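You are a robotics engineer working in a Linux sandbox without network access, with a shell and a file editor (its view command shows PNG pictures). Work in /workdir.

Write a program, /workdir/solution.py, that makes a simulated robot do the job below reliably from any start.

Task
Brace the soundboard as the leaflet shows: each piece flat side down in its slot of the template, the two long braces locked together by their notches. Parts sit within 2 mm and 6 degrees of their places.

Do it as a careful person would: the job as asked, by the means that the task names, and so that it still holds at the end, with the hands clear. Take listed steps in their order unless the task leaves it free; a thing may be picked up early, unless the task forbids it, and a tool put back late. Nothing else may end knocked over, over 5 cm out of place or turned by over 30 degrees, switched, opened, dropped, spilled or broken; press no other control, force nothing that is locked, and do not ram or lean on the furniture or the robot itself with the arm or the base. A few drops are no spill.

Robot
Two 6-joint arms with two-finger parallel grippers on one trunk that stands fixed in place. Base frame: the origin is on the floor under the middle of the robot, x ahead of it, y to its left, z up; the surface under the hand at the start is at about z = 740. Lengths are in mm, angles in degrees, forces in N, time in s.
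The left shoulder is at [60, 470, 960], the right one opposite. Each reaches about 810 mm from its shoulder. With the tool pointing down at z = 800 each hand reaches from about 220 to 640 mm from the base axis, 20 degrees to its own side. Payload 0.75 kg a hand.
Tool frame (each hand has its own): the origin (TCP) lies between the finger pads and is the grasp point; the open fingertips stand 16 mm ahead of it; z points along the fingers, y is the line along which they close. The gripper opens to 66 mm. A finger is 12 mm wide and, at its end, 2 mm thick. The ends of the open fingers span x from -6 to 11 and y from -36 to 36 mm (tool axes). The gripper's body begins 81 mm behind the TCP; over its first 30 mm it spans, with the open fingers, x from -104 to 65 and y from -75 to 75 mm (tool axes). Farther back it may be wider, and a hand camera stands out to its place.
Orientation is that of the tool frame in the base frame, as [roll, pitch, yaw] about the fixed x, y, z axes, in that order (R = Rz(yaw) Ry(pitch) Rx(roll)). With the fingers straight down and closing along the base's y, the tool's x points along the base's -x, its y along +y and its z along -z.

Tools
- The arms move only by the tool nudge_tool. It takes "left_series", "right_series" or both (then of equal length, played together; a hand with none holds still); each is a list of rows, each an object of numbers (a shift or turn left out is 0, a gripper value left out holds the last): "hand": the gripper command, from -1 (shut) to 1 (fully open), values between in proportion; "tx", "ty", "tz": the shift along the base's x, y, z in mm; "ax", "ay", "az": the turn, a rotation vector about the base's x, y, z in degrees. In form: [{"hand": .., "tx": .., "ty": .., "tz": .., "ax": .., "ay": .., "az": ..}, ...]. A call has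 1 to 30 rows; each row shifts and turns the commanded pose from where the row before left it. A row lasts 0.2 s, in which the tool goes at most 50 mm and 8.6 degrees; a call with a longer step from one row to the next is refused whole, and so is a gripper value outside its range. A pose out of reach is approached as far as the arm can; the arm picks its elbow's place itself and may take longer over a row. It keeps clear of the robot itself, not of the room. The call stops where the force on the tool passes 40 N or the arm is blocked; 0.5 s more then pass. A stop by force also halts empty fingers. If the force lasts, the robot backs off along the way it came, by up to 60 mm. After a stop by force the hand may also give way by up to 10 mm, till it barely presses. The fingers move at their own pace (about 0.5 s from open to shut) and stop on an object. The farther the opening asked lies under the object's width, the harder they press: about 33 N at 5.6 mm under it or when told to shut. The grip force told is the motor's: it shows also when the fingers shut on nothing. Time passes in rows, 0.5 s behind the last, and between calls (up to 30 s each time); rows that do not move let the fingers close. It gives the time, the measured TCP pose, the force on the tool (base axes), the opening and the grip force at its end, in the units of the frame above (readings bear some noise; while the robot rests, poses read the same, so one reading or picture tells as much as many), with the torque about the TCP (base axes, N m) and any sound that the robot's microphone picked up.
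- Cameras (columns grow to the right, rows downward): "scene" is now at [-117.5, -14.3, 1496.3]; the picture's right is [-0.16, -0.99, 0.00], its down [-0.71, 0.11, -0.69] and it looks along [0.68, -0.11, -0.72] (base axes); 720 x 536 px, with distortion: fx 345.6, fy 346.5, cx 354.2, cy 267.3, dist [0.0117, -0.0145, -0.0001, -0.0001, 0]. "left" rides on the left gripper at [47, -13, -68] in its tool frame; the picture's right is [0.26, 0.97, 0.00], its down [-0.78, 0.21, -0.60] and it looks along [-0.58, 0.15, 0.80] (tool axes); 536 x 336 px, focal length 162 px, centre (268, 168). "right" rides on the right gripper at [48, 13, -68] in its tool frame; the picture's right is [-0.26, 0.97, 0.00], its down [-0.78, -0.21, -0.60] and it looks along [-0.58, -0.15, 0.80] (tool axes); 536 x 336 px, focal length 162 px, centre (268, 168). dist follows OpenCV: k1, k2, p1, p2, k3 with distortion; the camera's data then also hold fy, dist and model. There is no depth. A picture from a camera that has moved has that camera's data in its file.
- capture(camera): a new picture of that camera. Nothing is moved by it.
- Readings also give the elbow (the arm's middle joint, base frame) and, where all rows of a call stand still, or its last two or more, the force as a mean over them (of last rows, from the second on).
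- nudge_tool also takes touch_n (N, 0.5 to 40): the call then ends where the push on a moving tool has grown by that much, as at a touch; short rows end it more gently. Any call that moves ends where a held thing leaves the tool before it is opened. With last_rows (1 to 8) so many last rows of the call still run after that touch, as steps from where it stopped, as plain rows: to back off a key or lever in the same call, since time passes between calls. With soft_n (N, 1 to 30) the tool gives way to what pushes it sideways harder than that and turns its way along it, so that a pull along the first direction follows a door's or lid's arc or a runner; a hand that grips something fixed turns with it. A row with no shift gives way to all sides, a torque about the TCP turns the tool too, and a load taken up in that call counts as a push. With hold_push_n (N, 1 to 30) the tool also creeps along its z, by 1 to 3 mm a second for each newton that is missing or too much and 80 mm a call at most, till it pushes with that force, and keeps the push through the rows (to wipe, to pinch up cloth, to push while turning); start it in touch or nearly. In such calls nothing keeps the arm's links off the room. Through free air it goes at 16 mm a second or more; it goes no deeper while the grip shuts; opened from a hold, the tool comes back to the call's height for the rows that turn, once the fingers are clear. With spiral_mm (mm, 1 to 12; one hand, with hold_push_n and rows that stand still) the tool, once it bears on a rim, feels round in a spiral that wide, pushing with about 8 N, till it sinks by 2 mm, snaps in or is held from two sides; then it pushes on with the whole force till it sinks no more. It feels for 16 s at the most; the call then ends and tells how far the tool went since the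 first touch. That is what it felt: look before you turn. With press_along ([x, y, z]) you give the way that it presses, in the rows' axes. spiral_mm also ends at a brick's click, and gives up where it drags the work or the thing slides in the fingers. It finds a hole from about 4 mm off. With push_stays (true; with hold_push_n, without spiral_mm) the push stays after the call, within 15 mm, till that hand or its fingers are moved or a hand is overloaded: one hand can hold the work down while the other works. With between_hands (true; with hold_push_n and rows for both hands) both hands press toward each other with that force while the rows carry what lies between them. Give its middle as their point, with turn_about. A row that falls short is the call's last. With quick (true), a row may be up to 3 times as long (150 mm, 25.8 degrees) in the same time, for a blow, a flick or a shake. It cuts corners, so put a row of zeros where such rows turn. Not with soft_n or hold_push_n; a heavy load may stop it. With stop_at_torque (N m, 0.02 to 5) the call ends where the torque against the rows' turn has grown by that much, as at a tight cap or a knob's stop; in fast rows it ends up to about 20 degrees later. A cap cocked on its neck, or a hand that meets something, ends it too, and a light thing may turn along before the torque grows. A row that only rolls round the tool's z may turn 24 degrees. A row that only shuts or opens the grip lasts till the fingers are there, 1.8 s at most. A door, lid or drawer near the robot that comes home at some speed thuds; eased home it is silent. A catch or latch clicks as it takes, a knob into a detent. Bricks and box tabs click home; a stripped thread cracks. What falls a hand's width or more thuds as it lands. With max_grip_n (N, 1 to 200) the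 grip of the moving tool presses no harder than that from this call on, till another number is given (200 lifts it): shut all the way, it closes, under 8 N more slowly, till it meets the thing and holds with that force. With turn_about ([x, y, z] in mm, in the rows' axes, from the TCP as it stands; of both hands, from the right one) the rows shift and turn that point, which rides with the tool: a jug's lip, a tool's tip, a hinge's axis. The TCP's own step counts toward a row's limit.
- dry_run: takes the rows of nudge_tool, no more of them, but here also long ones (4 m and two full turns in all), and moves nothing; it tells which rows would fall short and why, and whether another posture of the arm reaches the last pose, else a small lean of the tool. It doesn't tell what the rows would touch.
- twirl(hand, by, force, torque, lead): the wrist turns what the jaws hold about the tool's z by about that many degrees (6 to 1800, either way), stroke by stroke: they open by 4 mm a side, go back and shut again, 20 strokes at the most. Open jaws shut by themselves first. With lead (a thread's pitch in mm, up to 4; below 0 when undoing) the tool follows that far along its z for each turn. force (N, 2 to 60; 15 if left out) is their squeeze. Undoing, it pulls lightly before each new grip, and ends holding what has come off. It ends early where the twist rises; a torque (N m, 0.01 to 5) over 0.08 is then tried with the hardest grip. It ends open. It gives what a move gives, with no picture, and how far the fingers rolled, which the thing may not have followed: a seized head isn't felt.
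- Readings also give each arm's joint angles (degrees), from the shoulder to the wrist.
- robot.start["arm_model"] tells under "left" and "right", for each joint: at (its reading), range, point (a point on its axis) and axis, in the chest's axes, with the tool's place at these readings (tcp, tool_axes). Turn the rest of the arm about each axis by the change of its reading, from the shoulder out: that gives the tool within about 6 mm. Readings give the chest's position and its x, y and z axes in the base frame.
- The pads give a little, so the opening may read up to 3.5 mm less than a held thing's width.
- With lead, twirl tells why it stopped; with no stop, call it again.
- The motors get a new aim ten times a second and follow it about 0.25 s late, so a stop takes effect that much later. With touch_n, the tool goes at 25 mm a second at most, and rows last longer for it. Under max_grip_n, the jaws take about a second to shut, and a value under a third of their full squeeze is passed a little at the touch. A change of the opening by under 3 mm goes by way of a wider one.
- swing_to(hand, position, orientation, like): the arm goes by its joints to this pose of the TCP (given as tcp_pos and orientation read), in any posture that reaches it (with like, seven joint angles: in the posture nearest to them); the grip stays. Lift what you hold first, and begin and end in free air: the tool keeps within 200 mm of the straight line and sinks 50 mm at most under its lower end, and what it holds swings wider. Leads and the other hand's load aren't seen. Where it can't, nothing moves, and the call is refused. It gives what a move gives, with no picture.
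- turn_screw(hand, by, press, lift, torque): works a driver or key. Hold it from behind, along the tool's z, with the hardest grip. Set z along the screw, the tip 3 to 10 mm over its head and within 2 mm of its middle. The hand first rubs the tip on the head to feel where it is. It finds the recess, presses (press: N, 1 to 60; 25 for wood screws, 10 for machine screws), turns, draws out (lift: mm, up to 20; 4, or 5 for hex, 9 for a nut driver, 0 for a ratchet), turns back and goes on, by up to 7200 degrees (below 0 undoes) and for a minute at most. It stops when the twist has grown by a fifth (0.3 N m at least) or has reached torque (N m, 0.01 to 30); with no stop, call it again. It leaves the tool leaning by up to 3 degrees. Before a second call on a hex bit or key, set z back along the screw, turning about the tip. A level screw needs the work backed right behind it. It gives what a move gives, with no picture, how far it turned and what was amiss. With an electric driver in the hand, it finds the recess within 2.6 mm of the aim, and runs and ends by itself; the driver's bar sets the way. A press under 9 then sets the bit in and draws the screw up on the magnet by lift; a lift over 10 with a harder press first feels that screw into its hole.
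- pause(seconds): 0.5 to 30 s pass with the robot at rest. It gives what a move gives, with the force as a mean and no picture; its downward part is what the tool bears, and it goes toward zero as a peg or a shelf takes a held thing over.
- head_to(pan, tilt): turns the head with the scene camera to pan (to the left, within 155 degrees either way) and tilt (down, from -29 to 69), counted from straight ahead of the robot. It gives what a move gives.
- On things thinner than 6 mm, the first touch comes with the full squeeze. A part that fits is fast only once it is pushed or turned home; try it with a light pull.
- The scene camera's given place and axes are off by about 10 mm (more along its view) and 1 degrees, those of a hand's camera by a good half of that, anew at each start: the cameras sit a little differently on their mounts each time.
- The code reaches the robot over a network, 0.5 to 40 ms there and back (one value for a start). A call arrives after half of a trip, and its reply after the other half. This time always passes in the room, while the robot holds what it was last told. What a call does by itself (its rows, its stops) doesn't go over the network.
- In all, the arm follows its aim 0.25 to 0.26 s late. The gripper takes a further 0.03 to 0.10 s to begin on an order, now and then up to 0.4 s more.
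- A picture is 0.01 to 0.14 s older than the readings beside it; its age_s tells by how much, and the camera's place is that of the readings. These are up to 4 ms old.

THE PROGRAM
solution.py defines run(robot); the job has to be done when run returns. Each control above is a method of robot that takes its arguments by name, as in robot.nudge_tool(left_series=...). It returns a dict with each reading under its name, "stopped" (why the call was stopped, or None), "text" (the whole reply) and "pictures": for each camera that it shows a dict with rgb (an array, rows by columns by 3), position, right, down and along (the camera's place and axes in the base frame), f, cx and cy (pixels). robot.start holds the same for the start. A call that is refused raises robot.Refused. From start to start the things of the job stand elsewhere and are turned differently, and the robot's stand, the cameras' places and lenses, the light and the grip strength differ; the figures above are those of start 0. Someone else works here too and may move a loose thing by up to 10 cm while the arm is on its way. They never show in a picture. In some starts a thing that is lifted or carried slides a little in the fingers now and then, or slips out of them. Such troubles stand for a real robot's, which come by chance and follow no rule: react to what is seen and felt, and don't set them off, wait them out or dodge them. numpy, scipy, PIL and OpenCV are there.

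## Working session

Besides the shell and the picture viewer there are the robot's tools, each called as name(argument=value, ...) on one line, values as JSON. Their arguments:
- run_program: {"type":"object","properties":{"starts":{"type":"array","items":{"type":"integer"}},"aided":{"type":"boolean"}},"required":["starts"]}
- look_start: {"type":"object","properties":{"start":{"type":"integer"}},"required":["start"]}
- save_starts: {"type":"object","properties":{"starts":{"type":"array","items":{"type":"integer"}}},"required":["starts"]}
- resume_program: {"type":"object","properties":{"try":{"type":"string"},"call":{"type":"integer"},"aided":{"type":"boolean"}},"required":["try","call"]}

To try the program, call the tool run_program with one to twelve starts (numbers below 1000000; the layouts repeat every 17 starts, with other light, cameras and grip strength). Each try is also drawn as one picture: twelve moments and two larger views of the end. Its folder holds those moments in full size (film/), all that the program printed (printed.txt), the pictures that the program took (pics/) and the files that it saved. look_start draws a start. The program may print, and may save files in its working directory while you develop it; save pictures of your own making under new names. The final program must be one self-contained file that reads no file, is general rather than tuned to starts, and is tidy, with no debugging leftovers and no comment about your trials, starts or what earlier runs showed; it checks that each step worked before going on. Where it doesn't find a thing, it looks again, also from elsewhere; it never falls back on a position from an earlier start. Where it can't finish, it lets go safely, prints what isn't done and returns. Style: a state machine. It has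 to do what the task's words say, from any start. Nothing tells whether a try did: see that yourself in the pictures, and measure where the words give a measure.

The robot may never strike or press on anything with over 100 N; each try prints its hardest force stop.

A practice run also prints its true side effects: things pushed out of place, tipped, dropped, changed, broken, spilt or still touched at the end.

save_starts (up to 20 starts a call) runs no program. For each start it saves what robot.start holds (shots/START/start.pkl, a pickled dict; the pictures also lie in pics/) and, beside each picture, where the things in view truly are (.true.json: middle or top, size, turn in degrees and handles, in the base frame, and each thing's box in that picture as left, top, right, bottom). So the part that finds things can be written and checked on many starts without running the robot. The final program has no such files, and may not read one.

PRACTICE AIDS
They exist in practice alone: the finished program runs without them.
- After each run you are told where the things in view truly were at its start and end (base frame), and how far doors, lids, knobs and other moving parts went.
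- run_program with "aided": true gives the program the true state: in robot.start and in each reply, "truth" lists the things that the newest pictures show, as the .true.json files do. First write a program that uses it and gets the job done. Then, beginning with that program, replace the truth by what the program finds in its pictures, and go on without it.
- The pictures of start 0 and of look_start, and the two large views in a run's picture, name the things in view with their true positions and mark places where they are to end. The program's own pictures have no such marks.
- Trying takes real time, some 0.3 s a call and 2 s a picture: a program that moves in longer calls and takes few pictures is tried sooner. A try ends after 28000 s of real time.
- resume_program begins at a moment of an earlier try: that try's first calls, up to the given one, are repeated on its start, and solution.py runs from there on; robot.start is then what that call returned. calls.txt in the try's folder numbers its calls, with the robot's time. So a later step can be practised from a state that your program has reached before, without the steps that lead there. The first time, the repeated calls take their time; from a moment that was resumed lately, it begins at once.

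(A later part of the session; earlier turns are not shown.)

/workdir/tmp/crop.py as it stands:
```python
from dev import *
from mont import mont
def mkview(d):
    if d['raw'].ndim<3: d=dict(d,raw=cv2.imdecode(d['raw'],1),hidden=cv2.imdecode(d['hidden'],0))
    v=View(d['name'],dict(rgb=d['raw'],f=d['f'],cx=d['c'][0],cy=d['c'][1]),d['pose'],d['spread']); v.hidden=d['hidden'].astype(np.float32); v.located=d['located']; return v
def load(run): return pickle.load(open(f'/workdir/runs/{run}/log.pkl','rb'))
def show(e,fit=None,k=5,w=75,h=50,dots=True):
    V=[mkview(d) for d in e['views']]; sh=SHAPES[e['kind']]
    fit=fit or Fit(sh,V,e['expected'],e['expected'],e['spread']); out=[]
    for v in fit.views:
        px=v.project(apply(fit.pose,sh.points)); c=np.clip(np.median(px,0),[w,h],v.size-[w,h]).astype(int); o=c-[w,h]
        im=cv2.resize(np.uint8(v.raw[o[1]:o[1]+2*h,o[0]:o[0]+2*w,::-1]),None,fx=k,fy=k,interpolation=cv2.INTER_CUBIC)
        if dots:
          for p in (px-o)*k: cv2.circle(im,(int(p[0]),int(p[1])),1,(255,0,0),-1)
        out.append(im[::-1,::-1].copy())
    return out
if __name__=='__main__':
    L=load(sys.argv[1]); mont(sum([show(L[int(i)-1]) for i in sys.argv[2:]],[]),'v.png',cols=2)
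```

```bash
cd /workdir; cat src/f_piece.py; cat tmp/dbg.py
```

```text
# ----------------------------------------------------------------------------
# The pieces. A piece's frame lies in the middle of its flat side; x runs along
# it (to the notch, where it has one) and z up. It is known by the outline of
# its upper face, which is the brightest thing about.
# ----------------------------------------------------------------------------

NOTCH_WIDTH, NOTCH_DEPTH = 9.0, 8.0


class Shape:
    """A bar whose upper face follows a profile of (x, height)."""

    fallen, on_side, as_upright = False, False, np.eye(4)

    def __init__(self, width, profile, notch=None):
        self.plain, self.postures, self.profile = self, [self], np.array(profile, float)
        length, self.height = 2 * self.profile[-1, 0], self.profile[:, 1].max()
        self.length, self.width, self.notch = length, width, notch
        self.high = np.array([length / 2, width / 2, self.height])
        self.low = self.high * [-1, -1, 0]
        self.corners = box(self.low, self.high)
        self.bulk = filled(self.corners, (int(length / 6), 3, 2))
        self.small, self.thin = bool(length < 60), bool(length > 60 and self.height < 8)
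        self.yaws = 360 if notch or self.on_side else 180
        x, y = np.reshape(np.meshgrid(np.linspace(-0.5, 0.5, int(length)) * length,
                                      np.linspace(-0.5, 0.5, int(width) + 6) * width), (2, -1))
        self.skin = np.c_[x, np.minimum(y, self.flank(x)), self.top(x)]
        along = np.linspace(1.5 - length / 2, length / 2 - 1.5, int(np.clip(length / 2, 24, 110)))
        if notch == "up":
            along = along[abs(along - NOTCH_AT) > NOTCH_WIDTH / 2 + 1.5]
        across = np.linspace(1.3 - width / 2, self.flank(length / 2) - 1.3, max(5, int(width / 2)))
        rims = [(along, self.flank(along), (self.flank(along - 0.5) - self.flank(along + 0.5), 1)), (along, -width / 2, (0, -1))]
        rims += [(sign * length / 2, across, (sign, 0)) for sign in (1, -1)]
        x, y, ox, oy = np.hstack([np.broadcast_arrays(x, y, *out) for x, y, out in rims])
        rise = (self.top(0.999 * x + 0.01) - self.top(0.999 * x - 0.01)) / 0.02
        self.points = np.c_[x, y, self.top(x)]
        self.faces = unit(np.c_[-rise, 0 * x, 1 + 0 * x])
        self.outwards = unit(np.c_[ox, oy, ox * rise])
        self.tangents = np.cross(self.faces, self.outwards)
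        self.at_end, self.inner = oy == 0, np.zeros(len(x), bool)
        # For the coarse search: two to four stretches of each side, and the two ends
        stretches = 4 if length > 150 else 2
        group = np.where(self.at_end, 2 * stretches + (ox > 0), (x / length + 0.5) * stretches // 1 + stretches * (oy > 0))
        self.coarse = np.array([np.flatnonzero(group == g)[np.linspace(0, (group == g).sum() - 1, 5).round().astype(int)]
                                for g in range(2 * stretches + 2)])

    def top(self, x):
        return np.interp(x, *self.profile.T)

    def flank(self, x):
        return self.width / 2

    def outlined(self, postures):
        """This shape for a piece that leans: known by the outline round the upper faces of these postures of it."""
        shape, frames = copy.copy(self), [inverse(self.as_upright) @ each.as_upright for each in postures]
        shape.postures, shape.at_end = postures, np.concatenate([each.at_end for each in postures])
        shape.points = np.vstack([apply(pose, each.points) for pose, each in zip(frames, postures)])
        shape.faces, shape.outwards, shape.tangents = np.hstack([
            np.array([each.faces, each.outwards, each.tangents]) @ pose[:3, :3].T for pose, each in zip(frames, postures)])
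        shape.inner = (shape.outwards @ np.array(frames)[:, :3, 2].T > 0.7).any(1)
        coarse = np.vstack([each.coarse + i * len(postures[0].points) for i, each in enumerate(postures)])
        shape.coarse = coarse[~shape.inner[coarse].any(1)]
        return shape

    def showing(self, view, pose, others):
        """The outline's points that ought to show past the other pieces: their numbers, pixels and normals."""
        points, axes = apply(pose, self.points), pose[:3, :3].T
        pixels, normals, scale = view.normals(points, self.tangents @ axes, self.outwards @ axes)
        rays = unit(apply(inverse(pose), view.eye) - self.points)
        keep = ((rays * self.faces).sum(1) > 0.15) & view.sees(pixels)
        keep &= ~self.inner | ((rays * self.outwards).sum(1) < 0.1)
        keep &= scale * np.where(self.at_end, self.length, self.width) > 2.2
        for other in others:
            back = inverse(other.pose)
            keep &= ~behind_box(other.shape.low - 0.5, other.shape.high + 0.5, apply(back, view.eye), apply(back, points))
        return np.flatnonzero(keep), pixels[keep], normals[keep]

    def contrast(self, view, poses, blur=0.0):
        """For each pose and each stretch of the outline: how far it is paler inside than out, and how much shows."""
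        index = self.coarse.ravel()
        step = max(1.3, (1.4 + blur) * norm(poses[0, :3, 3] - view.eye) / view.focal[0])
        inward = np.minimum(step, np.where(self.at_end, 6, self.width / 2))[index, None]
        points = np.vstack([self.points[index] - inward * self.outwards[index],
                            self.points[index] + (step + 0.5) * self.outwards[index]])
        local = inverse(view.pose) @ poses
        pixels = view.lens(points @ local[:, :3, :3].transpose(0, 2, 1) + local[:, None, :3, 3])
        pale, woody, seen = sample(view.layers(blur), pixels).reshape(len(poses), 2, -1, 3).transpose(3, 1, 0, 2)
        rays = unit(local[:, :3, 3])
        facing = -(rays[:, :, None] * local[:, :3, :3]).sum(1) @ self.faces[index].T
        shows = seen.min(0) * ramp(facing, 0.05, 0.25)
        value = np.tanh((pale[0] - pale[1]) / 0.3)
        value = np.minimum(value, value * woody[0]) * shows
        return [part.reshape(len(poses), -1, 5).mean(2) for part in (value, shows)]

    def merit(self, views, poses, blur=0.0):
        """How well each pose explains the views, from below 0 up to 1."""
        value, shows = np.sum([self.contrast(view, poses, blur) for view in views], axis=0)
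        stretches = (value + 0.3 * 0.25) / (shows + 0.25)
        return 0.6 * stretches.mean(1) + 0.4 * stretches.min(1)

    def blur(self, spread):
        """How unsure the places of the piece's corners are with this spread of its pose, in mm."""
        levers = np.array([self.high[1:].max(), self.high[0], self.high[0]])
        return norm(np.sqrt(np.diag(spread)) * np.r_[1, 1, 1, DEG * levers])

    def doubt(self, camera, pose, spread, others):
        """The blur that would be left after one more view."""
        index, _, normals = self.showing(camera, pose, others)
        slope = camera.slopes(apply(pose, self.points[index]), normals, pose)
        return self.blur(np.linalg.inv(slope.T @ slope / 1.5 ** 2 + np.linalg.inv(spread)))

    def match(self, view, pose, reach, others):
        """The numbers of the outline's points that are found, where, the normals, and how many ought to show."""
        index, pixels, normals = self.showing(view, pose, others)
        places = np.arange(-reach - 1.5, reach + 1.51, 0.25)
        green = sample(view.rgb[..., 1], pixels[:, None] + places[:, None] * normals[:, None])
        bright = np.maximum(green[:, :-12], green[:, 2:-10])
        brightest = bright.max(1, keepdims=True, initial=1)
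        fall = (green[:, 4:-8] - green[:, 8:-4]) * ramp(bright / brightest, 0.65, 0.92)
        place, height = strongest_step(fall, places[6:-6], reach)
        found = height > 7
        return index[found], (pixels + place[:, None] * normals)[found], normals[found], len(index)


class FallenShape(Shape):
    """A piece that has fallen on one side or the other (way 1 or -1); its flat side faces -y."""

    fallen, on_side, tipping_leans = True, True, (68, 76)

    def __init__(self, upright, way):
        self.upright, self.way = upright, way
        super().__init__(upright.height, tapered(upright.length, upright.width))
        self.standing_at = shift(y=-(self.width + self.height) / 2)
        self.as_upright = turn("z", 90 - 90 * way) @ turn("x", 90) @ shift(y=self.width / 2, z=-self.height / 2)

    def flank(self, x):
        return self.upright.top(self.way * x) - self.width / 2


class OverturnedShape(Shape):
    """A piece that lies flat side up."""

    fallen, tipping_leans = True, (-45, 45)

    def __init__(self, upright):
        super().__init__(upright.width, tapered(upright.length, upright.height))
        self.standing_at, self.as_upright = np.eye(4), turn("x", 180) @ shift(z=-self.height)


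def tapered(length, height, taper=1.0, end=None):
    half, end = length / 2, end or height
    return (-half, end), (taper - half, height), (half - taper, height), (half, end)


LONG_PROFILE = ((-146, 4), (-98.5, 12.1), (-59.5, 10), (-13.5, 16), (96, 16), (146, 4))
SHAPES = {
    "bridge plate": Shape(32, tapered(84, 4.4)),
    "notched long brace": Shape(8, LONG_PROFILE, "up"),
    "lapped long brace": Shape(8, LONG_PROFILE, "down"),
    "long tone bar": Shape(8, tapered(196, 13, 42, 4)),
    "short tone bar": Shape(8, tapered(140, 13, 39, 4)),
    "finger brace": Shape(7, tapered(44, 11, 12.4, 4)),
    "flat neck brace": Shape(18, tapered(120, 6)),
    "thick cross bar": Shape(11, tapered(170, 17, 42, 7)),
}
FALLEN = {kind: [] if shape.thin else [FallenShape(shape, 1), FallenShape(shape, -1), OverturnedShape(shape)]
          for kind, shape in SHAPES.items()}


def looks(kind):
    """The shapes that a piece may show: upright, on its side, overturned, or leaning halfway with two faces alike."""
    upright = SHAPES[kind]
    sides = FALLEN[kind][:upright.yaws // 180]
    return [upright, *sides, *FALLEN[kind][2:], *(shape.outlined([upright, shape]) for shape in sides)]


def notch_pixels(camera, pose):
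    """Two lines along a long brace: past where a notch on top would show, and past where one below would."""
    side, along = np.sign(apply(inverse(pose), camera.eye)[1]), NOTCH_AT + np.arange(-15, 15.1)
    return camera.project(apply(pose, [[(x, y, z) for x in along] for y, z in ((-2 * side, 16), (4 * side, 2.5))]))


def notch_contrasts(view, pose):
    """How far the colour changes on each of those lines."""
    return [max(min(norm(colours[i - 2:i + 3].mean(0) - colours[i + k - 2:i + k + 3].mean(0)) for k in (-8, 8))
                for i in range(11, 20)) for colours in np.log(sample(view.rgb, notch_pixels(view, pose)) + 5)]


class Piece:
    """A piece, where and in what shape it was last seen, and the slot that it has been put in."""

    def __init__(self, kind, pose):
        self.kind, self.shape, self.pose, self.slot = kind, SHAPES[kind], pose, None
        self.views = []
        self.told_apart = self.handled = self.tumbled = False

    def lies_as(self, fit, foot):
        """Take on a fitted pose. Up to a steep lean toward an arm's foot, the piece counts as upright."""
        upright = fit.pose @ inverse(fit.shape.as_upright)
        favour = 0.58 if upright[:2, 2] @ (foot - upright[:3, 3])[:2] > 0 else -0.2
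        shape = max([SHAPES[self.kind], *FALLEN[self.kind]], key=lambda each: (upright @ each.as_upright)[2, 2] - favour * each.fallen)
        self.shape, self.pose = shape.outlined(fit.shape.postures), upright @ shape.as_upright


def candidates(shape, views, places, stances, count):
    """Likely poses of a piece, best first, with their merits. Its middle is over one of the places."""
    view, poses = views[0], []
    pale, woody, seen = view.layers(0).transpose(2, 0, 1)
    across = 2 * int((shape.width + 16) * view.focal[0] / norm(places.mean(0) - view.eye)) + 3
    standing_out = (pale - cv2.erode(blurred(pale, 1), np.ones((across, across))) > 0.3) & (woody > 0.4)
    possible = cv2.dilate((standing_out | (seen < 0.5)).astype(np.float32), np.ones((2, 2)))
    spine = np.linspace(-0.42, 0.42, 9) * shape.length
    spine = np.c_[spine, 0 * spine + shape.flank(spine) / 2 - shape.width / 4, shape.top(spine)]
    for stance in stances:
        middles = places[sample(possible, view.project(places + [0, 0, apply(stance, spine[4])[2]])) > 0.5]
        for yaw in np.arange(0, shape.yaws, min(8, 400 / shape.length)):
            turned = turn("z", yaw) @ stance
            keep = sample(possible, view.project(middles[:, None] + apply(turned, spine))).mean(1) > 0.85
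            poses.append(np.tile(turned, (keep.sum(), 1, 1)))
            poses[-1][:, :3, 3] += middles[keep]
    poses = np.concatenate(poses)
    blur = 2 if len(stances) > 2 else 0
    merits = np.concatenate([shape.merit(views, poses[i:i + 4000], blur) for i in range(0, len(poses), 4000)] + [[]])
    found = []
    while len(found) < count and len(poses) and merits.max() > 0.1:
        best = poses[np.argmax(merits)]
        free = 1.0 if blur else 0.002
        spread = spread_of(2, 1.5, 3 * free, 8 * free, min(5, 420 / shape.length) * free, 200 / shape.length)
        found.append(settle(shape, views, best, spread, (2, 2, 1, 1, 1, 0, 0, 0) if blur else (0, 0, 0, 0)))
        near = inverse(best) @ poses
        apart = (abs(near[:, :2, 3]) > [0.3 * shape.length, 8]).any(1) | (abs(near[:, 1, 1]) < 0.94)
        poses, merits = poses[apart], merits[apart]
    return sorted(found, key=lambda entry: -entry[1])


def settle(shape, views, pose, spread, blurs=(3, 3, 2, 2, 1, 1, 0, 0, 0), seed=0):
    """The best pose about a given one, and its merit. The spread is in the piece's own axes."""
    step = anneal(lambda steps, blur: shape.merit(views, pose @ twists(steps), blur), spread, blurs, seed)
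    pose = pose @ twist(step)
    return pose, float(shape.merit(views, pose[None])[0])


class Fit:
    """A piece's pose fitted to the edges in some views, whose own poses may give a little."""

    def __init__(self, shape, views, start, prior, spread, others=(), reaches=(3, 2, 1.5, 1.5)):
        self.shape, self.pose, self.views = shape, start, [copy.copy(view) for view in views]
        size = 6 + 7 * len(views)
        known = block_diag(np.linalg.inv(spread), *[block_diag(np.linalg.inv(view.spread), 25) for view in views])
        swell = np.zeros(len(views))
        for reach in reaches:
            matches = [shape.match(view, self.pose, reach, others) for view in self.views]
            for _ in range(2):
                misses, slopes = zip(*[self.misses(i, *match[:3], swell[i], size) for i, match in enumerate(matches)])
                miss, slope = np.concatenate(misses), np.vstack(slopes)
                weight = 1 / (1 + (3 * miss / reach) ** 2) ** 2 / 0.4 ** 2
                state = np.concatenate([offset(prior, self.pose)] + [
                    np.r_[offset(given.pose, view.pose), s] for given, view, s in zip(views, self.views, swell)])
                scatter = np.linalg.inv((slope.T * weight) @ slope + known)
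                step = -scatter @ (slope.T @ (weight * miss) + known @ state)
                self.pose = self.pose @ twist(step[:6])
                for view, part in zip(self.views, step[6:].reshape(-1, 7)):
                    view.pose = view.pose @ twist(part[:6])
                swell += step[12::7]
        self.spread = scatter[:6, :6]
        self.strain = float(state @ known @ state)
        self.hits = [match[0][abs(miss) < 0.6] for match, miss in zip(matches, misses)]
        self.shown = [match[3] for match in matches]
        self.share = sum(map(len, self.hits)) / max(sum(self.shown), 10)
        self.worth = self.share - 0.004 * self.strain

    def misses(self, number, index, pixels, normals, swell, size):
        view = self.views[number]
        points = apply(self.pose, self.shape.points[index])
        miss = ((view.project(points) - pixels) * normals).sum(1)
        slope = np.zeros((len(index), size))
        slope[:, :6] = view.slopes(points, normals, self.pose)
        slope[:, 6 + 7 * number:12 + 7 * number] = -view.slopes(points, normals, view.pose)
        slope[:, 12 + 7 * number] = 1
        return miss + swell, slope




import pickle, time
np.set_printoptions(precision=2, suppress=True, linewidth=220)
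LOG = []; CALLS = []
_print = print
def print(*a):
    with open("log.txt", "a") as f: _print(*a, file=f)
    if str(a[0]).startswith(("Not done", "All pieces", "cpu")): _print(*a)
def debug(tag, rig, arm, goal):
    print("  %-8s" % tag, offset(goal, arm.pose @ arm.hold if arm.load else arm.pose), "F", np.array(arm.reading("contact_force")), "open", arm.opening, "call", NCALL[0])
def debug_check(piece, fit, goal, sideways, heights):
    print("  CHECK", piece.kind, "side %.1f" % sideways, heights, "blur %.2f" % piece.shape.blur(fit.spread), "share %.2f" % fit.share, len(fit.views), offset(goal, fit.pose))
NCALL = [0]; JOB = []
def label(piece): return piece.kind + " FALLEN" * piece.shape.fallen + "".join(" side" if p.fallen else " top" for p in piece.shape.postures) * (piece.shape.postures != [piece.shape.plain])
class Spy:
    def __init__(self, robot): self._r = robot
    def __getattr__(self, name):
        v = getattr(self._r, name)
        if name in ("start", "Refused"): return v
        def f(**kw):
            NCALL[0] += 1; r = v(**kw)
            if r.get("stopped"): print("STOP", NCALL[0], name, r["stopped"][:90], [(r[s + "_joint angles"], r[s + "_contact_force"]) for s in SIDE if s in r["stopped"]])
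            elif "sound" in r.get("text", "").lower() or "thud" in r.get("text", ""): print("SOUND", NCALL[0], [l for l in r["text"].split("\n") if "sound" in l.lower() or "thud" in l])
            return r
        return f
_measure = measure
NPIC = [0]
def draw(fit, tag):
    ims = []
    for v in fit.views:
        k = 3; px = v.project(apply(fit.pose, fit.shape.points)); c = np.clip(np.median(px, 0), [110, 70], v.size - [110, 70]).astype(int)
        if fit.shape.length > 100: k = 1.25; im = v.raw; o = np.zeros(2)
        else: im = v.raw[c[1] - 70:c[1] + 70, c[0] - 110:c[0] + 110]; o = c - [110, 70]
        im = cv2.resize(np.uint8(im[..., ::-1]), None, fx=k, fy=k, interpolation=cv2.INTER_CUBIC)
        for p in (px - o) * k: cv2.circle(im, (int(p[0]), int(p[1])), 0, (255, 0, 0), -1)
        im = cv2.resize(im, (660, 420)); cv2.putText(im, "%s %s %.2f" % (tag, v.name, fit.share), (3, 16), 0, .5, (0, 255, 255), 1); ims.append(im)
    NPIC[0] += 1; cv2.imwrite("fit%03d.jpg" % NPIC[0], np.hstack(ims[-4:]))
def measure(rig, piece, views, expected, spread):
    for v in views:
        if not hasattr(v, "u8"): v.u8, v.hid = cv2.imencode(".jpg", np.uint8(v.raw), [cv2.IMWRITE_JPEG_QUALITY, 98, cv2.IMWRITE_JPEG_SAMPLING_FACTOR, cv2.IMWRITE_JPEG_SAMPLING_FACTOR_444])[1], cv2.imencode(".png", np.uint8(v.hidden > 0))[1]
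    LOG.append(dict(kind=piece.kind, label=label(piece), way=getattr(piece.shape, "way", 0), expected=expected, spread=spread, others=[(o.kind, o.pose) for o in rig.standing(piece)], T=rig.template.pose,
                    views=[dict(name=v.name, raw=v.u8, pose=v.pose, spread=v.spread, hidden=v.hid, located=v.located, f=v.focal[0], c=v.centre) for v in views]))
    fit = _measure(rig, piece, views, expected, spread)
    draw(fit, piece.kind)
    print("  fit%03d" % NPIC[0], label(piece), offset(expected, fit.pose), "sd", np.sqrt(np.diag(fit.spread)), "hits", [len(h) for h in fit.hits], fit.shown, "share %.2f strain %.0f" % (fit.share, fit.strain), [int(v.located) for v in views])
    return fit
_take = take
def take(rig, piece, move):
    g = move.grip
    print("TAKE", label(piece), piece.pose[:3, 3].round(1), "yaw %.0f tilt %.0f" % (yaw_of(piece.pose), np.arccos(piece.pose[2, 2]) / DEG), g.arm.side, "along", g.along, "heading", g.heading, "pitch", g.pitch, "h %.1f" % g.tip[2], "open", move.approach.opening, "askew", offset(g.pose, move.approach.tool)[3:].round(), "->", (JOB[0].open_slots()[0] if move.end is End.SLOT else "%s %s" % (move.end.name, move.goal[:3, 3].round())), "lean", move.lean, "call", NCALL[0], "t", rig.reading["clock"], "cpu %.0f wall %.0f" % (time.process_time(), time.time() - T0))
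    return _take(rig, piece, move)
_nc = notch_contrasts
def notch_contrasts(view, pose):
    r = _nc(view, pose); print("  notch test", np.array(r)); return r
T0 = time.time()
ONLY = None
if ONLY:
    Job.open_slots = lambda self: [n for n in ONLY if all(p.slot != n for p in self.rig.pieces)]
    _choose = Job.choose
    def choose(self):
        far = [p for p in self.rig.pieces if p.pose[0, 3] > 740 and p.kind == "finger brace"]
        if far: self.piece = far[0]; return self.examine
        return _choose(self)
    Job.choose = choose
_press_home = press_home
def press_home(rig, piece, goal, arm, touch):
    print("PRESS", piece.kind, arm.side, touch.spot, offset(goal, piece.pose), "call", NCALL[0])
    return _press_home(rig, piece, goal, arm, touch)
def run(robot):
    try: JOB.append(Job(Spy(robot))); JOB[0].run()
    except Exception:
        import traceback; print("CRASH", traceback.format_exc()); raise
    finally: pickle.dump(LOG, open("log.pkl", "wb")); print("cpu %.0f wall %.0f" % (time.process_time(), time.time() - T0))
```

```bash
cd /workdir; cat src/g_arm.py src/i_rig.py
```

```text
# ----------------------------------------------------------------------------
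# An arm. Its readings are off by a shift of its base, a turn of each joint and
# a slip of the camera's mount; these are learnt from views of the template.
# ----------------------------------------------------------------------------

ERROR_SIZE = np.r_[10, 10, 4, [3] * 6, [4] * 3, [0.6] * 3]
MODEL_SPREAD = spread_of(0.6, 0.6, 0.6, 0.17, 0.17, 0.17)
# A joint gives to a torque (N m a degree), and its friction (degrees) grows with the weight on it
STIFFNESS = np.array([1.4, 3.5, 3.5, 0.8, 1.2, 0.2])
FRICTION = np.array([0.28, 0.15, 0.28, 0.12, 0.13, 0.3])
ROW_SHIFT, ROW_TURN, MOST_ROWS = 45.0, 8.0, 30
SLIDING_FORCES = (1.5, 2.5, 3.5, 4.5, 6, 7.5, 9, 11)
FULLY_OPEN = 66.0
DOWN, NO_FORCE = np.array([0, 0, -1.0]), np.zeros(3)


class Trouble(Exception):
    """A step didn't work."""


class Arm:
    def __init__(self, rig, side):
        self.rig, self.side = rig, side
        self.error, self.doubt = np.zeros(15), np.diag(ERROR_SIZE ** 2)
        self.sightings, self.fingertips = [], None
        self.correction = np.eye(4)
        self.load = self.hold = self.span = None
        self.trims, self.ways = np.zeros((2, 6)), np.zeros(6)
        self.pushing, self.contact = None, FINGERTIP
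        self.command = self.read_pose

    def reading(self, name):
        return self.rig.reading[f"{self.side}_{name}"]

    @property
    def opening(self):
        return self.reading("opening")

    @property
    def read_pose(self):
        rotation = Rotation.from_euler("xyz", self.reading("orientation"), degrees=True).as_matrix()
        return frame(rotation, self.reading("tcp_pos"))

    @property
    def q(self):
        rounded, exact = np.delete(self.reading("joint angles"), 2), joints_for(self.side, self.read_pose)
        return exact if exact is not None and abs(exact - rounded).max() < 1 else rounded

    def tool_at(self, q, error=None):
        error = self.error if error is None else error
        return shift(*error[:3]) @ forward(self.side, q + error[3:9])

    def mount(self, error=None):
        return MOUNT[self.side] @ twist((self.error if error is None else error)[9:])

    def camera_at(self, q, error=None):
        return self.tool_at(q, error) @ self.mount(error)

    @property
    def pose(self):
        """Where the tool truly is."""
        return self.correction @ self.tool_at(self.q)

    def solve(self, pose):
        """The readings with which the tool truly stands at this pose, and the room that this leaves the joints."""
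        q = joints_for(self.side, shift(*-self.error[:3]) @ inverse(self.correction) @ pose)
        if q is None:
            return None, -np.inf
        q = q - self.error[3:9]
        return q, min(2 * (JOINT_MAX[1] - q[1]), 0.5 * (JOINT_MAX[5] - 8 - abs(q[5])), 100 - abs(q[0]),
                      q[2] - 20, 160 - q[2], 75 - abs(q[3]), q[4] - 10, 122 - q[4])

    def joints(self, pose, margin=0.0):
        q, room = self.solve(pose)
        return q if room > margin else None

    def lifted(self, q, height):
        """The readings with the tool that much higher; a stretched arm draws in for it."""
        pose = forward(self.side, q)
        wrist = pose[:3, 3] - HAND * pose[:3, 2] - shoulder(self.side)
        reach = max(norm(wrist), 585.0)
        inward = min(1.0, np.sqrt(max(reach ** 2 - (wrist[2] + height) ** 2, 0)) / norm(wrist[:2])) - 1
        return joints_for(self.side, shift(*inward * wrist[:2], height) @ pose)

    def camera_spread(self):
        q = self.q
        camera = self.camera_at(q)
        slope = jacobian(lambda error: offset(camera, self.camera_at(q, error)), self.error)[1]
        return 2 * (slope @ self.doubt @ slope.T + MODEL_SPREAD)

    def learn(self, view):
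        """Take a view that the template has located into the model of the arm's errors."""
        if (np.sqrt(np.diag(view.spread)) < [0.7, 0.7, 0.7, 0.2, 0.2, 0.2]).all():
            weights = np.linalg.cholesky(np.linalg.inv(view.spread + MODEL_SPREAD)).T
            apart = [sighting for sighting in self.sightings if abs(sighting[0] - view.q).max() > 4]
            self.sightings = apart + [(view.q, view.pose, weights)]
            self.refit()

    def refit(self):
        def misses(error):
            parts = [weights @ offset(seen, self.camera_at(q, error)) for q, seen, weights in self.sightings]
            if self.fingertips:
                view, points, pixels, normals = self.fingertips
                parts.append(((view.project(points, self.mount(error)) - pixels) * normals).sum(1) / 0.6)
            return np.concatenate(parts)

        prior = np.diag(ERROR_SIZE ** -2.0)
        for rounds in range(3 if len(self.sightings) < 8 else 1):
            value, slope = jacobian(misses, self.error)
            weight = 1 / (1 + (value / 3) ** 2) if rounds or len(self.sightings) >= 8 else np.ones(len(value))
            self.doubt = np.linalg.inv((slope.T * weight) @ slope + prior)
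            self.error = self.error - self.doubt @ (slope.T @ (weight * value) + prior @ self.error)

    def find_fingertips(self, views):
        """Learn the camera's mount from the fingertips, which stand still while the background changes."""
        view = copy.copy(views[0])
        view.rgb = np.percentile([each.rgb for each in views], 80, axis=0).astype(np.float32)
        for reach in (8, 5, 3, 2):
            view.pose = self.mount()
            edges = fingertip_edges(view, self.opening, reach)
            if edges:
                self.fingertips = (view, *edges)
                self.refit()

    def adopt(self, view):
        """Trust this view of the arm's own camera over the model, while the arm stays near."""
        self.correction = view.pose @ inverse(self.camera_at(view.q))

    def parts(self):
        pose = self.pose
        return ([apply(pose, part) for part in finger_parts(self.opening) + body_parts(self.side)]
                + [part + self.error[:3] for part in arm_parts(self.side, self.q + self.error[3:9])])

    def grips(self):
        return abs(self.opening - self.span + 1.2) < 2.8

    def points(self):
        """Points all over the hand and its load, in the tool's frame."""
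        points = hand_points(self.side, self.opening)
        return np.vstack([points, apply(self.hold, self.load.shape.bulk)]) if self.load else points

    def solid(self, stations=()):
        """Points to keep away from: all over the arm and the hand, also at the poses that it is about to take."""
        limbs = [filled(part, (12, 4, 4)) for part in self.parts()[-2:]]
        return cKDTree(np.vstack([apply(pose, self.points()) for pose in (self.pose, *stations)] + limbs))

    # Moving

    def lead(self, q, ways):
        """How far the joints' aims must lie from these readings, to reach them going these ways."""
        top, elbow, wrist, tool = (link[:3, 3] for link in links(self.side, q))
        out, weight = turn("z", SIDE[self.side] * q[0])[:3, 0], 0.8 * wrist + 0.2 * tool
        sag = np.array([0, (weight - top) @ out / 392, (weight - elbow) @ out / 520, 0, (tool - wrist) @ out / 700, 0])
        return ways * (FRICTION + 0.55 * abs(sag)) - sag + (self.trims * [ways < 0, ways > 0]).sum(0)

    def loaded(self, q, force):
        """How far the joints' aims must lead for the point of contact to push with this force."""
        slope = jacobian(lambda angles: apply(forward(self.side, angles), self.contact), q)[1]
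        return slope.T @ force / 1000 / DEG / STIFFNESS

    def aimed(self, aim):
        return forward(self.side, np.clip(aim, JOINT_MIN + [0, 0, 10, 0, 0, 0.5], JOINT_MAX - 0.2))

    def swing(self, q):
        """Go by the joints to these readings; this also fixes the commanded pose anew."""
        self.ways, self.pushing = np.sign(q - self.q) * (abs(q - self.q) > 0.03), None
        aim = q + self.lead(q, self.ways)
        command = self.aimed(aim)
        stopped = self.rig.call("swing_to", hand=self.side, position=command[:3, 3].tolist(),
                                orientation=Rotation.from_matrix(command[:3, :3]).as_euler("xyz", True).tolist(),
                                like=np.insert(aim, 2, 0).tolist())
        self.command = self.read_pose if stopped else command
        if stopped:
            raise Trouble(f"the {self.side} arm {stopped}")

    def play(self, commands):
        """Command these poses row by row."""
        rows, last = [], self.command
        for command in commands:
            step = difference(last, command)
            count = int(np.ceil(max(norm(step[:3]) / ROW_SHIFT, norm(step[3:]) / ROW_TURN, 1)))
            rows += [dict(zip(("tx", "ty", "tz", "ax", "ay", "az"), map(float, step / count)))] * count
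            last = command
        for done in range(0, len(rows), MOST_ROWS):
            stopped = self.rig.call("nudge_tool", **{f"{self.side}_series": rows[done:done + MOST_ROWS]})
            if stopped:
                self.swing(self.q)
                raise Trouble(f"the {self.side} arm {stopped}")
        self.command = last

    def follow(self, path, forces=None):
        """Go on from the first of these readings; with forces, the shoulder bears down unless the path clearly rises."""
        commands = []
        for i in range(1, len(path)):
            ahead = path[min(i + 2, len(path) - 1)] - path[max(i - 2, 0)]
            self.ways = np.where(abs(ahead) > 0.03, np.sign(ahead), self.ways)
            if forces and ahead[1] > -0.6:
                self.ways[1] = 1
            push = self.loaded(path[i], forces[i]) if forces else 0
            commands.append(self.aimed(path[i] + self.lead(path[i], self.ways) + push))
        self.play(commands + commands[-1:])

    def move(self, path):
        self.ways, self.pushing, self.contact = np.zeros(6), None, FINGERTIP
        self.follow([self.q, *path])
        if abs(path[-1] - self.q).max() > 2:
            self.swing(path[-1])

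    def line(self, pose, pace):
        """Joint readings along the straight way to a pose, pace mm to a row."""
        start = self.pose
        step = difference(start, pose)
        count = int(np.ceil(max(norm(step[:3]), 3 * norm(step[3:])) / pace)) + 1
        path = [self.joints(moved(start, step * part), -6) for part in eased(count)]
        if any(q is None for q in path):
            raise Trouble(f"the {self.side} arm can't reach there")
        return path

    def glide(self, pose, pace=8.0, within=None, tries=5):
        """Go straight to a pose; with within, correct till the fingertips are that near."""
        path = self.line(pose, pace)
        self.move(path)
        for _ in range(tries if within else 0):
            miss = difference(self.pose @ shift(*FINGERTIP), pose @ shift(*FINGERTIP))
            if norm(miss[:3]) < within and norm(miss[3:]) < 0.5 * within:
                break
            self.swing(path[-1])
            self.trims = np.clip(self.trims + 0.3 * (path[-1] - self.q) * [self.ways < 0, self.ways > 0], -0.25, 0.25)

    def rise(self, height):
        self.move([self.lifted(self.q, height * part) for part in eased(int(height / 3.5) + 1)])

    def press(self, stations):
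        """Go through stations of (pose, force, rows) in touch with the work, pushing with those forces."""
        pose, force = self.pushing or (self.pose, NO_FORCE)
        path, forces = [self.joints(pose, -20)], [force]
        self.ways = self.ways * bool(self.pushing)
        for next_pose, next_force, rows in stations:
            for part in np.arange(1, rows + 1) / rows:
                path.append(self.joints(moved(pose, part * difference(pose, next_pose)), -6))
                forces.append(force + part * (next_force - force))
            pose, force = next_pose, np.asarray(next_force, float)
        if any(q is None for q in path):
            raise Trouble(f"the {self.side} arm can't reach there")
        self.follow(path, forces)
        self.pushing = pose, force

    def slid(self, tool, step):
        """The pose with the fingertips a step aside. The wrist, which has the least friction, takes them in or out."""
        wrist = apply(tool, (0, 0, -HAND))
        out, lever = unit((wrist - shoulder(self.side)) * [1, 1, 0]), apply(tool, FINGERTIP) - wrist
        outward = (step @ out) * out
        rise = -(outward @ lever) / lever[2]
        swivel = twist(np.r_[wrist, np.cross(lever, outward - rise * DOWN) / (lever @ lever) / DEG]) @ shift(*-wrist)
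        return shift(*step - outward + max(rise, 0) * DOWN) @ swivel @ tool

    def slide(self, tool, step, way, force, done=lambda: False):
        """Push on one way, harder and harder, till the point of contact is a step from its place at a pose or meets a
        wall about there. Gives the force that keeps it there."""
        for more in SLIDING_FORCES:
            self.press([(self.slid(tool, step), force + more * way, 3 if more > 2 else 5)])
            if (step - self.astray(tool)) @ way < 0.2 * more - 0.3 or done():
                break
        debug("slid %.1f" % more, self.rig, self, getattr(self, "goal", tool) if self.load else tool)
        return force + np.clip(more - 3.5, 0, 4) * way

    def ease(self, force=DOWN):
        """Stop pushing, but for a light force; friction keeps the joints where they are."""
        self.ways, self.pushing = np.zeros(6), None
        self.follow([self.q] * 2, [force] * 2)

    def astray(self, tool):
        """How far the point of contact is from its place at this pose."""
        return apply(self.pose, self.contact) - apply(tool, self.contact)

    def set_fingers(self, opening):
        row = {"hand": float(np.clip(2 * opening / FULLY_OPEN - 1, -1, 1))}
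        self.rig.call("nudge_tool", **{f"{self.side}_series": [row, {"tx": 0}, {"tx": 0}]})


def eased(count):
    """The shares of a way after each of so many rows, slow at both ends."""
    time = np.arange(1, count + 1) / count
    return time - 0.8 * np.sin(2 * np.pi * time) / (2 * np.pi)


def tool_pose(tip, heading, pitch=0.0, lean=0.0):
    """The tool with its fingertips at tip. Its camera looks toward heading, where pitch turns the fingers too;
    lean turns them to the left of that."""
    return flat_pose(*tip, heading) @ turn("x", lean) @ turn("y", -pitch) @ POINTING_DOWN @ shift(*-FINGERTIP)


# ----------------------------------------------------------------------------
# The robot as a whole: looking, and finding a way through the air
# ----------------------------------------------------------------------------

TRAVEL_GAP = 20.0
HANDS_APART = 28.0
PARKED = {side: tool_pose((270, -455 * sign, 1030), 0) for side, sign in SIDE.items()}
DRAWING_IN = np.array([0, -0.9, 1, 0, -0.1, 0])
# Stations over the template, as seen from a shoulder: bearing, radius, height, heading, pitch, lean
OVERVIEWS = ((-9, 500, 830, 0, 10, 0), (9, 500, 830, 0, 10, 0), (0, 600, 830, 0, 20, 0))
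LESSONS = ((0, 560, 900, 0, 10, 0), (-12, 620, 860, 0, 25, 0), (10, 540, 840, -60, 0, -10),
           (-10, 540, 840, 60, 0, 10), (0, 660, 830, 0, 35, 0), (0, 470, 900, 0, 15, 15), (0, 570, 830, 140, 0, 0))


class Rig:
    def __init__(self, robot):
        self.robot, self.reading = robot, robot.start
        self.arms = [Arm(self, side) for side in SIDE]
        self.template = self.ground = self.scene = self.first_scene = None
        self.pieces = []

    def call(self, name, **arguments):
        """Use one of the robot's controls; what it says where it stopped early."""
        try:
            self.reading = getattr(self.robot, name)(**arguments)
        except self.robot.Refused as refusal:
            raise Trouble(f"{name} was refused: {refusal}")
        return self.reading["stopped"]

    def other(self, arm):
        return self.arms[arm is self.arms[0]]

    def nearest(self, point):
        return min(self.arms, key=lambda arm: norm(point - shoulder(arm.side)))

    def standing(self, without=None):
        held = [arm.load for arm in self.arms]
        return [piece for piece in self.pieces if piece is not without and piece not in held]

    def long_brace(self, notch):
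        return next((piece for piece in self.pieces if piece.shape.notch == notch), None)

    def neighbours(self, piece):
        return [other for other in self.standing(piece) if norm((other.pose - piece.pose)[:3, 3]) < 250]

    def relief(self, without=None):
        return Relief(self.ground, self.standing(without))

    # Looking

    def look_over_bench(self):
        """A picture of the whole bench with the arms out of the way; False where the template doesn't show."""
        for arm in self.arms:
            self.park(arm)
        picture = self.robot.capture(camera="scene")["pictures"]["scene"]
        if self.template:
            scene = View("scene", picture, self.scene.pose, self.scene.spread, self.gains)
        else:
            scene = View("scene", picture, given_pose(picture), None)
            self.template = Template.search(scene)
            if not self.template:
                return False
            self.gains = self.template.gains(scene)
            scene.balance(self.gains)
            self.first_scene = scene
        scene.hidden = shadow(scene, self.arms[0].parts() + self.arms[1].parts())
        self.scene, self.ground = scene, Ground(self.template, scene, self.first_scene)
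        return True

    def blind_spots(self, camera, arm, tool, opening):
        return shadow(camera, [apply(tool, part) for part in finger_parts(opening)] + self.other(arm).parts())

    def look(self, arm):
        """A view of a hand's camera, set right by the template where that shows."""
        picture = self.robot.capture(camera=arm.side)["pictures"][arm.side]
        view = View(arm.side, picture, arm.camera_at(arm.q), arm.camera_spread())
        view.q = arm.q
        view.hidden = self.blind_spots(view, arm, arm.tool_at(arm.q), arm.opening)
        view.covered = shadow(view, [apply(piece.pose, piece.shape.corners) for piece in self.standing()]
                              + [apply(each.pose @ each.hold, each.load.shape.corners) for each in self.arms if each.load])
        self.template.filled = [piece.slot for piece in self.pieces if piece.slot]
        if self.template.locate(view, 3 if len(arm.sightings) < 4 else 1):
            arm.learn(view)
        self.ground.carve(view)
        return view

    def tour(self, arm, stations):
        """Views of the template from those stations that the arm can get to."""
        foot = shoulder(arm.side) * [1, 1, 0]
        toward = np.arctan2(*(self.template.pose[:3, 3] - foot)[1::-1]) / DEG
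        views = []
        self.park(self.other(arm))
        for bearing, radius, height, heading, pitch, lean in stations:
            tip = foot + apply(turn("z", toward + bearing), [radius, 0, height])
            path = self.route(arm, tool_pose(tip, toward + heading * SIDE[arm.side], pitch, lean), self.relief(), 30)
            if path:
                arm.move(path)
                views.append(self.look(arm))
        return views

    def calibrate(self, arm):
        views = self.tour(arm, LESSONS)
        if len(arm.sightings) < 3:
            raise Trouble(f"the {arm.side} hand's camera doesn't find the template")
        arm.find_fingertips(views)

    def view_of(self, arm, piece, spread, suits=lambda camera: True, stations=()):
        """Look at a piece from the place that tells most about it, among those that suit and leave the other hand room
        at its stations; None if there is none."""
        shape, pose, others = piece.shape, piece.pose, self.neighbours(piece)
        relief, points, other_arm, choices = self.relief(), arm.points(), self.other(arm).solid(stations), []
        middle, foot = apply(pose, shape.high * [0, 0, 0.6]), shoulder(arm.side)
        for heading in np.arctan2(*(middle - foot)[1::-1]) / DEG + np.arange(-120, 121, 24):
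            for pitch, aside in ((0, 20), (15, 25), (30, 20), (32, 28)):
                for distance in np.array([0, 40, 90, 150]) + max(100, 0.45 * shape.length):
                    tool = tool_pose((0, 0, 0), heading, pitch)
                    sight = (tool @ turn("y", -aside))[:3, 2]
                    tool = shift(*middle - distance * sight - (tool @ arm.mount())[:3, 3]) @ tool
                    camera = Camera(self.robot.start["pictures"][arm.side], tool @ arm.mount())
                    if (arm.joints(tool, 2) is not None and relief.over(relief.near, apply(tool, points)).min() > 14
                            and other_arm.query(apply(tool, points))[0].min() > HANDS_APART):
                        camera.hidden = self.blind_spots(camera, arm, tool, arm.opening)
                        if suits(camera):
                            choices.append((shape.doubt(camera, pose, spread, others), tool))
                        break
        for _, tool in sorted(choices, key=lambda choice: choice[0]):
            path = self.route(arm, tool, relief)
            if path:
                arm.move(path)
                return self.look(arm)
        return None

    # Moving

    def route(self, arm, pose, relief, least=-np.inf):
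        """Joint readings that lead up, across and down to a pose; None where there is no way."""
        arm.correction = np.eye(4)
        start, goal, points, other_arm = arm.q, arm.joints(pose, -4), arm.points(), self.other(arm).solid()
        if goal is None or relief.over(relief.near, apply(pose, points)).min() < least:
            return None

        def apart(q):
            near = np.r_[apply(arm.tool_at(q), points[::4]), filled(arm_parts(arm.side, q)[0], (8, 3, 3))]
            return min(other_arm.query(near, distance_upper_bound=HANDS_APART)[0].min(), HANDS_APART)

        ways = []
        for drawn_in in (0, 10, 22, 36):
            across = detour(start, goal, drawn_in)
            lifts = [TRAVEL_GAP - relief.over(relief.near, apply(arm.tool_at(q), points)).min() for q in across]
            lifts = ndimage.uniform_filter1d(ndimage.maximum_filter1d(np.maximum(lifts, 0), 5), 5)
            ways.append((lifts.max() + 2 * drawn_in, across, lifts))
        closest = min(apart(start) - 3, apart(goal) - 3, HANDS_APART - 4)
        for _, across, lifts in sorted(ways, key=first):
            path = ([arm.lifted(start, lifts[0] * part) for part in eased(int(lifts[0] / 9 + 1.9))]
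                    + [arm.lifted(q, lift) for q, lift in zip(across, lifts)]
                    + [arm.lifted(goal, lifts[-1] * (1 - part)) for part in eased(int(lifts[-1] / 7 + 1.9))])
            if lifts.max() < 150 and all(q is not None and apart(q) > max(closest, 8) for q in path):
                return path
        return None

    def travel(self, arm, pose):
        path = self.route(arm, pose, self.relief())
        if not path:
            raise Trouble(f"the {arm.side} arm finds no way")
        arm.move(path)

    def park(self, arm):
        """Take an arm out of the way; where it finds no way, the other goes first, or it draws in."""
        if not self.ground:
            arm.swing(arm.joints(PARKED[arm.side]))
            return
        for mover in (arm, self.other(arm), arm):
            if norm((arm.pose - PARKED[arm.side])[:3, 3]) < 50:
                return
            path = None if mover.load and mover is not arm else self.route(mover, PARKED[mover.side], self.relief())
            if path:
                mover.move(path)
        if not path:
            arm.move([arm.q + part * 15 * DRAWING_IN for part in eased(8)])
            self.travel(arm, PARKED[arm.side])


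def detour(start, goal, drawn_in):
    """Joint readings from start to goal; the arm draws in by so many degrees before it goes across."""
    corners = [start, *(q + drawn_in * min(1, max(0, 130 - q[2]) / 50) * DRAWING_IN for q in (start, goal)), goal]
    lengths = np.r_[0, np.cumsum(abs(np.diff(corners, axis=0)).max(1) + 1e-6)]
    along = np.r_[0, eased(int(lengths[-1] / 4) + 3)] * lengths[-1]
    path = np.array([np.interp(along, lengths, joint) for joint in np.transpose(corners)]).T
    return np.vstack([start, ndimage.uniform_filter1d(path, 3, axis=0)[1:-1], goal])
```

```bash
cd /workdir; ls runs | tail -30; ls -la runs/023_start153 | head -20; ls runs/*/log.pkl | tail -20; df -h . | tail -1; cat tmp/off.py tmp/dev.py tmp/sub.py tmp/lg.sh
```

```text
021_start15
021_start2
021_start31
021_start32
021_start48
021_start49
021_start65
021_start66
022_start136
022_start137
022_start138
022_start139
022_start140
022_start142
022_start143
022_start145
022_start146
022_start148
022_start150
022_start151
023_start153
023_start154
023_start156
023_start157
023_start158
023_start159
023_start161
023_start163
023_start165
023_start168
total 34428
drwxr-xr-x   2 agent agent    4096 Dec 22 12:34 .
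drwxr-xr-x 115 agent agent    4096 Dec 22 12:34 ..
-rw-r--r--   1 agent agent   10057 Jan  1  1970 calls.txt
-rw-r--r--   1 agent agent 1189971 Jan  1  1970 film.png
-rw-r--r--   1 agent agent   63504 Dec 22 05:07 fit001.jpg
-rw-r--r--   1 agent agent  130060 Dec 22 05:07 fit002.jpg
-rw-r--r--   1 agent agent   80066 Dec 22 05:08 fit003.jpg
-rw-r--r--   1 agent agent  227627 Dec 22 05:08 fit004.jpg
-rw-r--r--   1 agent agent  227303 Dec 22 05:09 fit005.jpg
-rw-r--r--   1 agent agent  226981 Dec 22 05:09 fit006.jpg
-rw-r--r--   1 agent agent  227710 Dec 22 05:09 fit007.jpg
-rw-r--r--   1 agent agent  227770 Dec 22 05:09 fit008.jpg
-rw-r--r--   1 agent agent  227776 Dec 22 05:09 fit009.jpg
-rw-r--r--   1 agent agent  227353 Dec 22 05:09 fit010.jpg
-rw-r--r--   1 agent agent  227060 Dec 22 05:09 fit011.jpg
-rw-r--r--   1 agent agent  228381 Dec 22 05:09 fit012.jpg
-rw-r--r--   1 agent agent  228570 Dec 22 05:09 fit013.jpg
-rw-r--r--   1 agent agent  229421 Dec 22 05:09 fit014.jpg
-rw-r--r--   1 agent agent  229793 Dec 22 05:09 fit015.jpg
runs/019_start31/log.pkl
runs/019_start32/log.pkl
runs/019_start48/log.pkl
runs/019_start49/log.pkl
runs/019_start65/log.pkl
runs/019_start66/log.pkl
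runs/019_start82/log.pkl
runs/019_start83/log.pkl
runs/019_start99/log.pkl
runs/021_start121/log.pkl
runs/021_start123/log.pkl
runs/021_start14/log.pkl
runs/021_start15/log.pkl
runs/021_start2/log.pkl
runs/021_start31/log.pkl
runs/021_start48/log.pkl
runs/021_start49/log.pkl
runs/021_start65/log.pkl
runs/021_start66/log.pkl
runs/023_start159/log.pkl
/dev/vda        252G  3.9G   78G   5% /
from crop import *
from PIL import Image
def pic(f):
    d=json.load(open(f.replace('.png','.json'))); d['rgb']=np.array(Image.open(f).convert('RGB')); return d
class R: pass
def rebuild(run,n,scene=1):
    s=int(run.split('start')[1]); r=R(); r.start=pickle.load(open(f'../shots/{s%17}/start.pkl','rb')); rig=Rig(r)
    e=load(run)[n-1]; fs=sorted(glob.glob(f'../runs/{run}/pics/*_scene.png')); p=pic(fs[scene])
    v=View('scene',p,given_pose(p),None); rig.template=T=Template.search(v); v.balance(T.gains(v)); rig.scene=v; rig.first_scene=v; rig.ground=Ground(T,v,v)
    rig.pieces=[Piece(k,p) for k,p in e['others']]
    piece=Piece(e['kind'],e['expected']); rig.pieces.append(piece)
    return rig,piece,e
import glob,pickle,sys,time,json
exec(''.join(open(f).read() for f in sorted(glob.glob('/workdir/src/*.py'))))
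np.set_printoptions(suppress=True,linewidth=170,precision=2)
def read(r,h): return frame(Rotation.from_euler('xyz',r[h+'_orientation'],degrees=True).as_matrix(),r[h+'_tcp_pos'])
def blackmask(v):
    g=blurred(v.raw,1); m=((g.max(2)<48)&(g[...,0]<1.2*g[...,1]+1)&(g[...,1]<1.2*g[...,0]+1)).astype(np.uint8)
    m=cv2.morphologyEx(m,cv2.MORPH_OPEN,np.ones((5,5))); return cv2.dilate(m,np.ones((5,5))).astype(np.float32)
def sub(p,*pairs):
    p='/workdir/'+(p if '/' in p else 'src/'+p); s=open(p).read()
    for a,b in pairs:
        assert a in s,(p,a); s=s.replace(a,b)
    open(p,'w').write(s)
grep -E "^(TAKE|PRESS|Setback|STOP|SOUND|Not done|All |NOTE|CRASH)|^  (${2:-XXX})" /workdir/runs/$1/log.txt | sed -E 's/ t [0-9.]+ cpu.*//; s/ askew \[0. 0. 0.\]//; s/  +/ /g' | cut -c1-${3:-170} | uniq -c | sed -E 's/^ +1 //'
```

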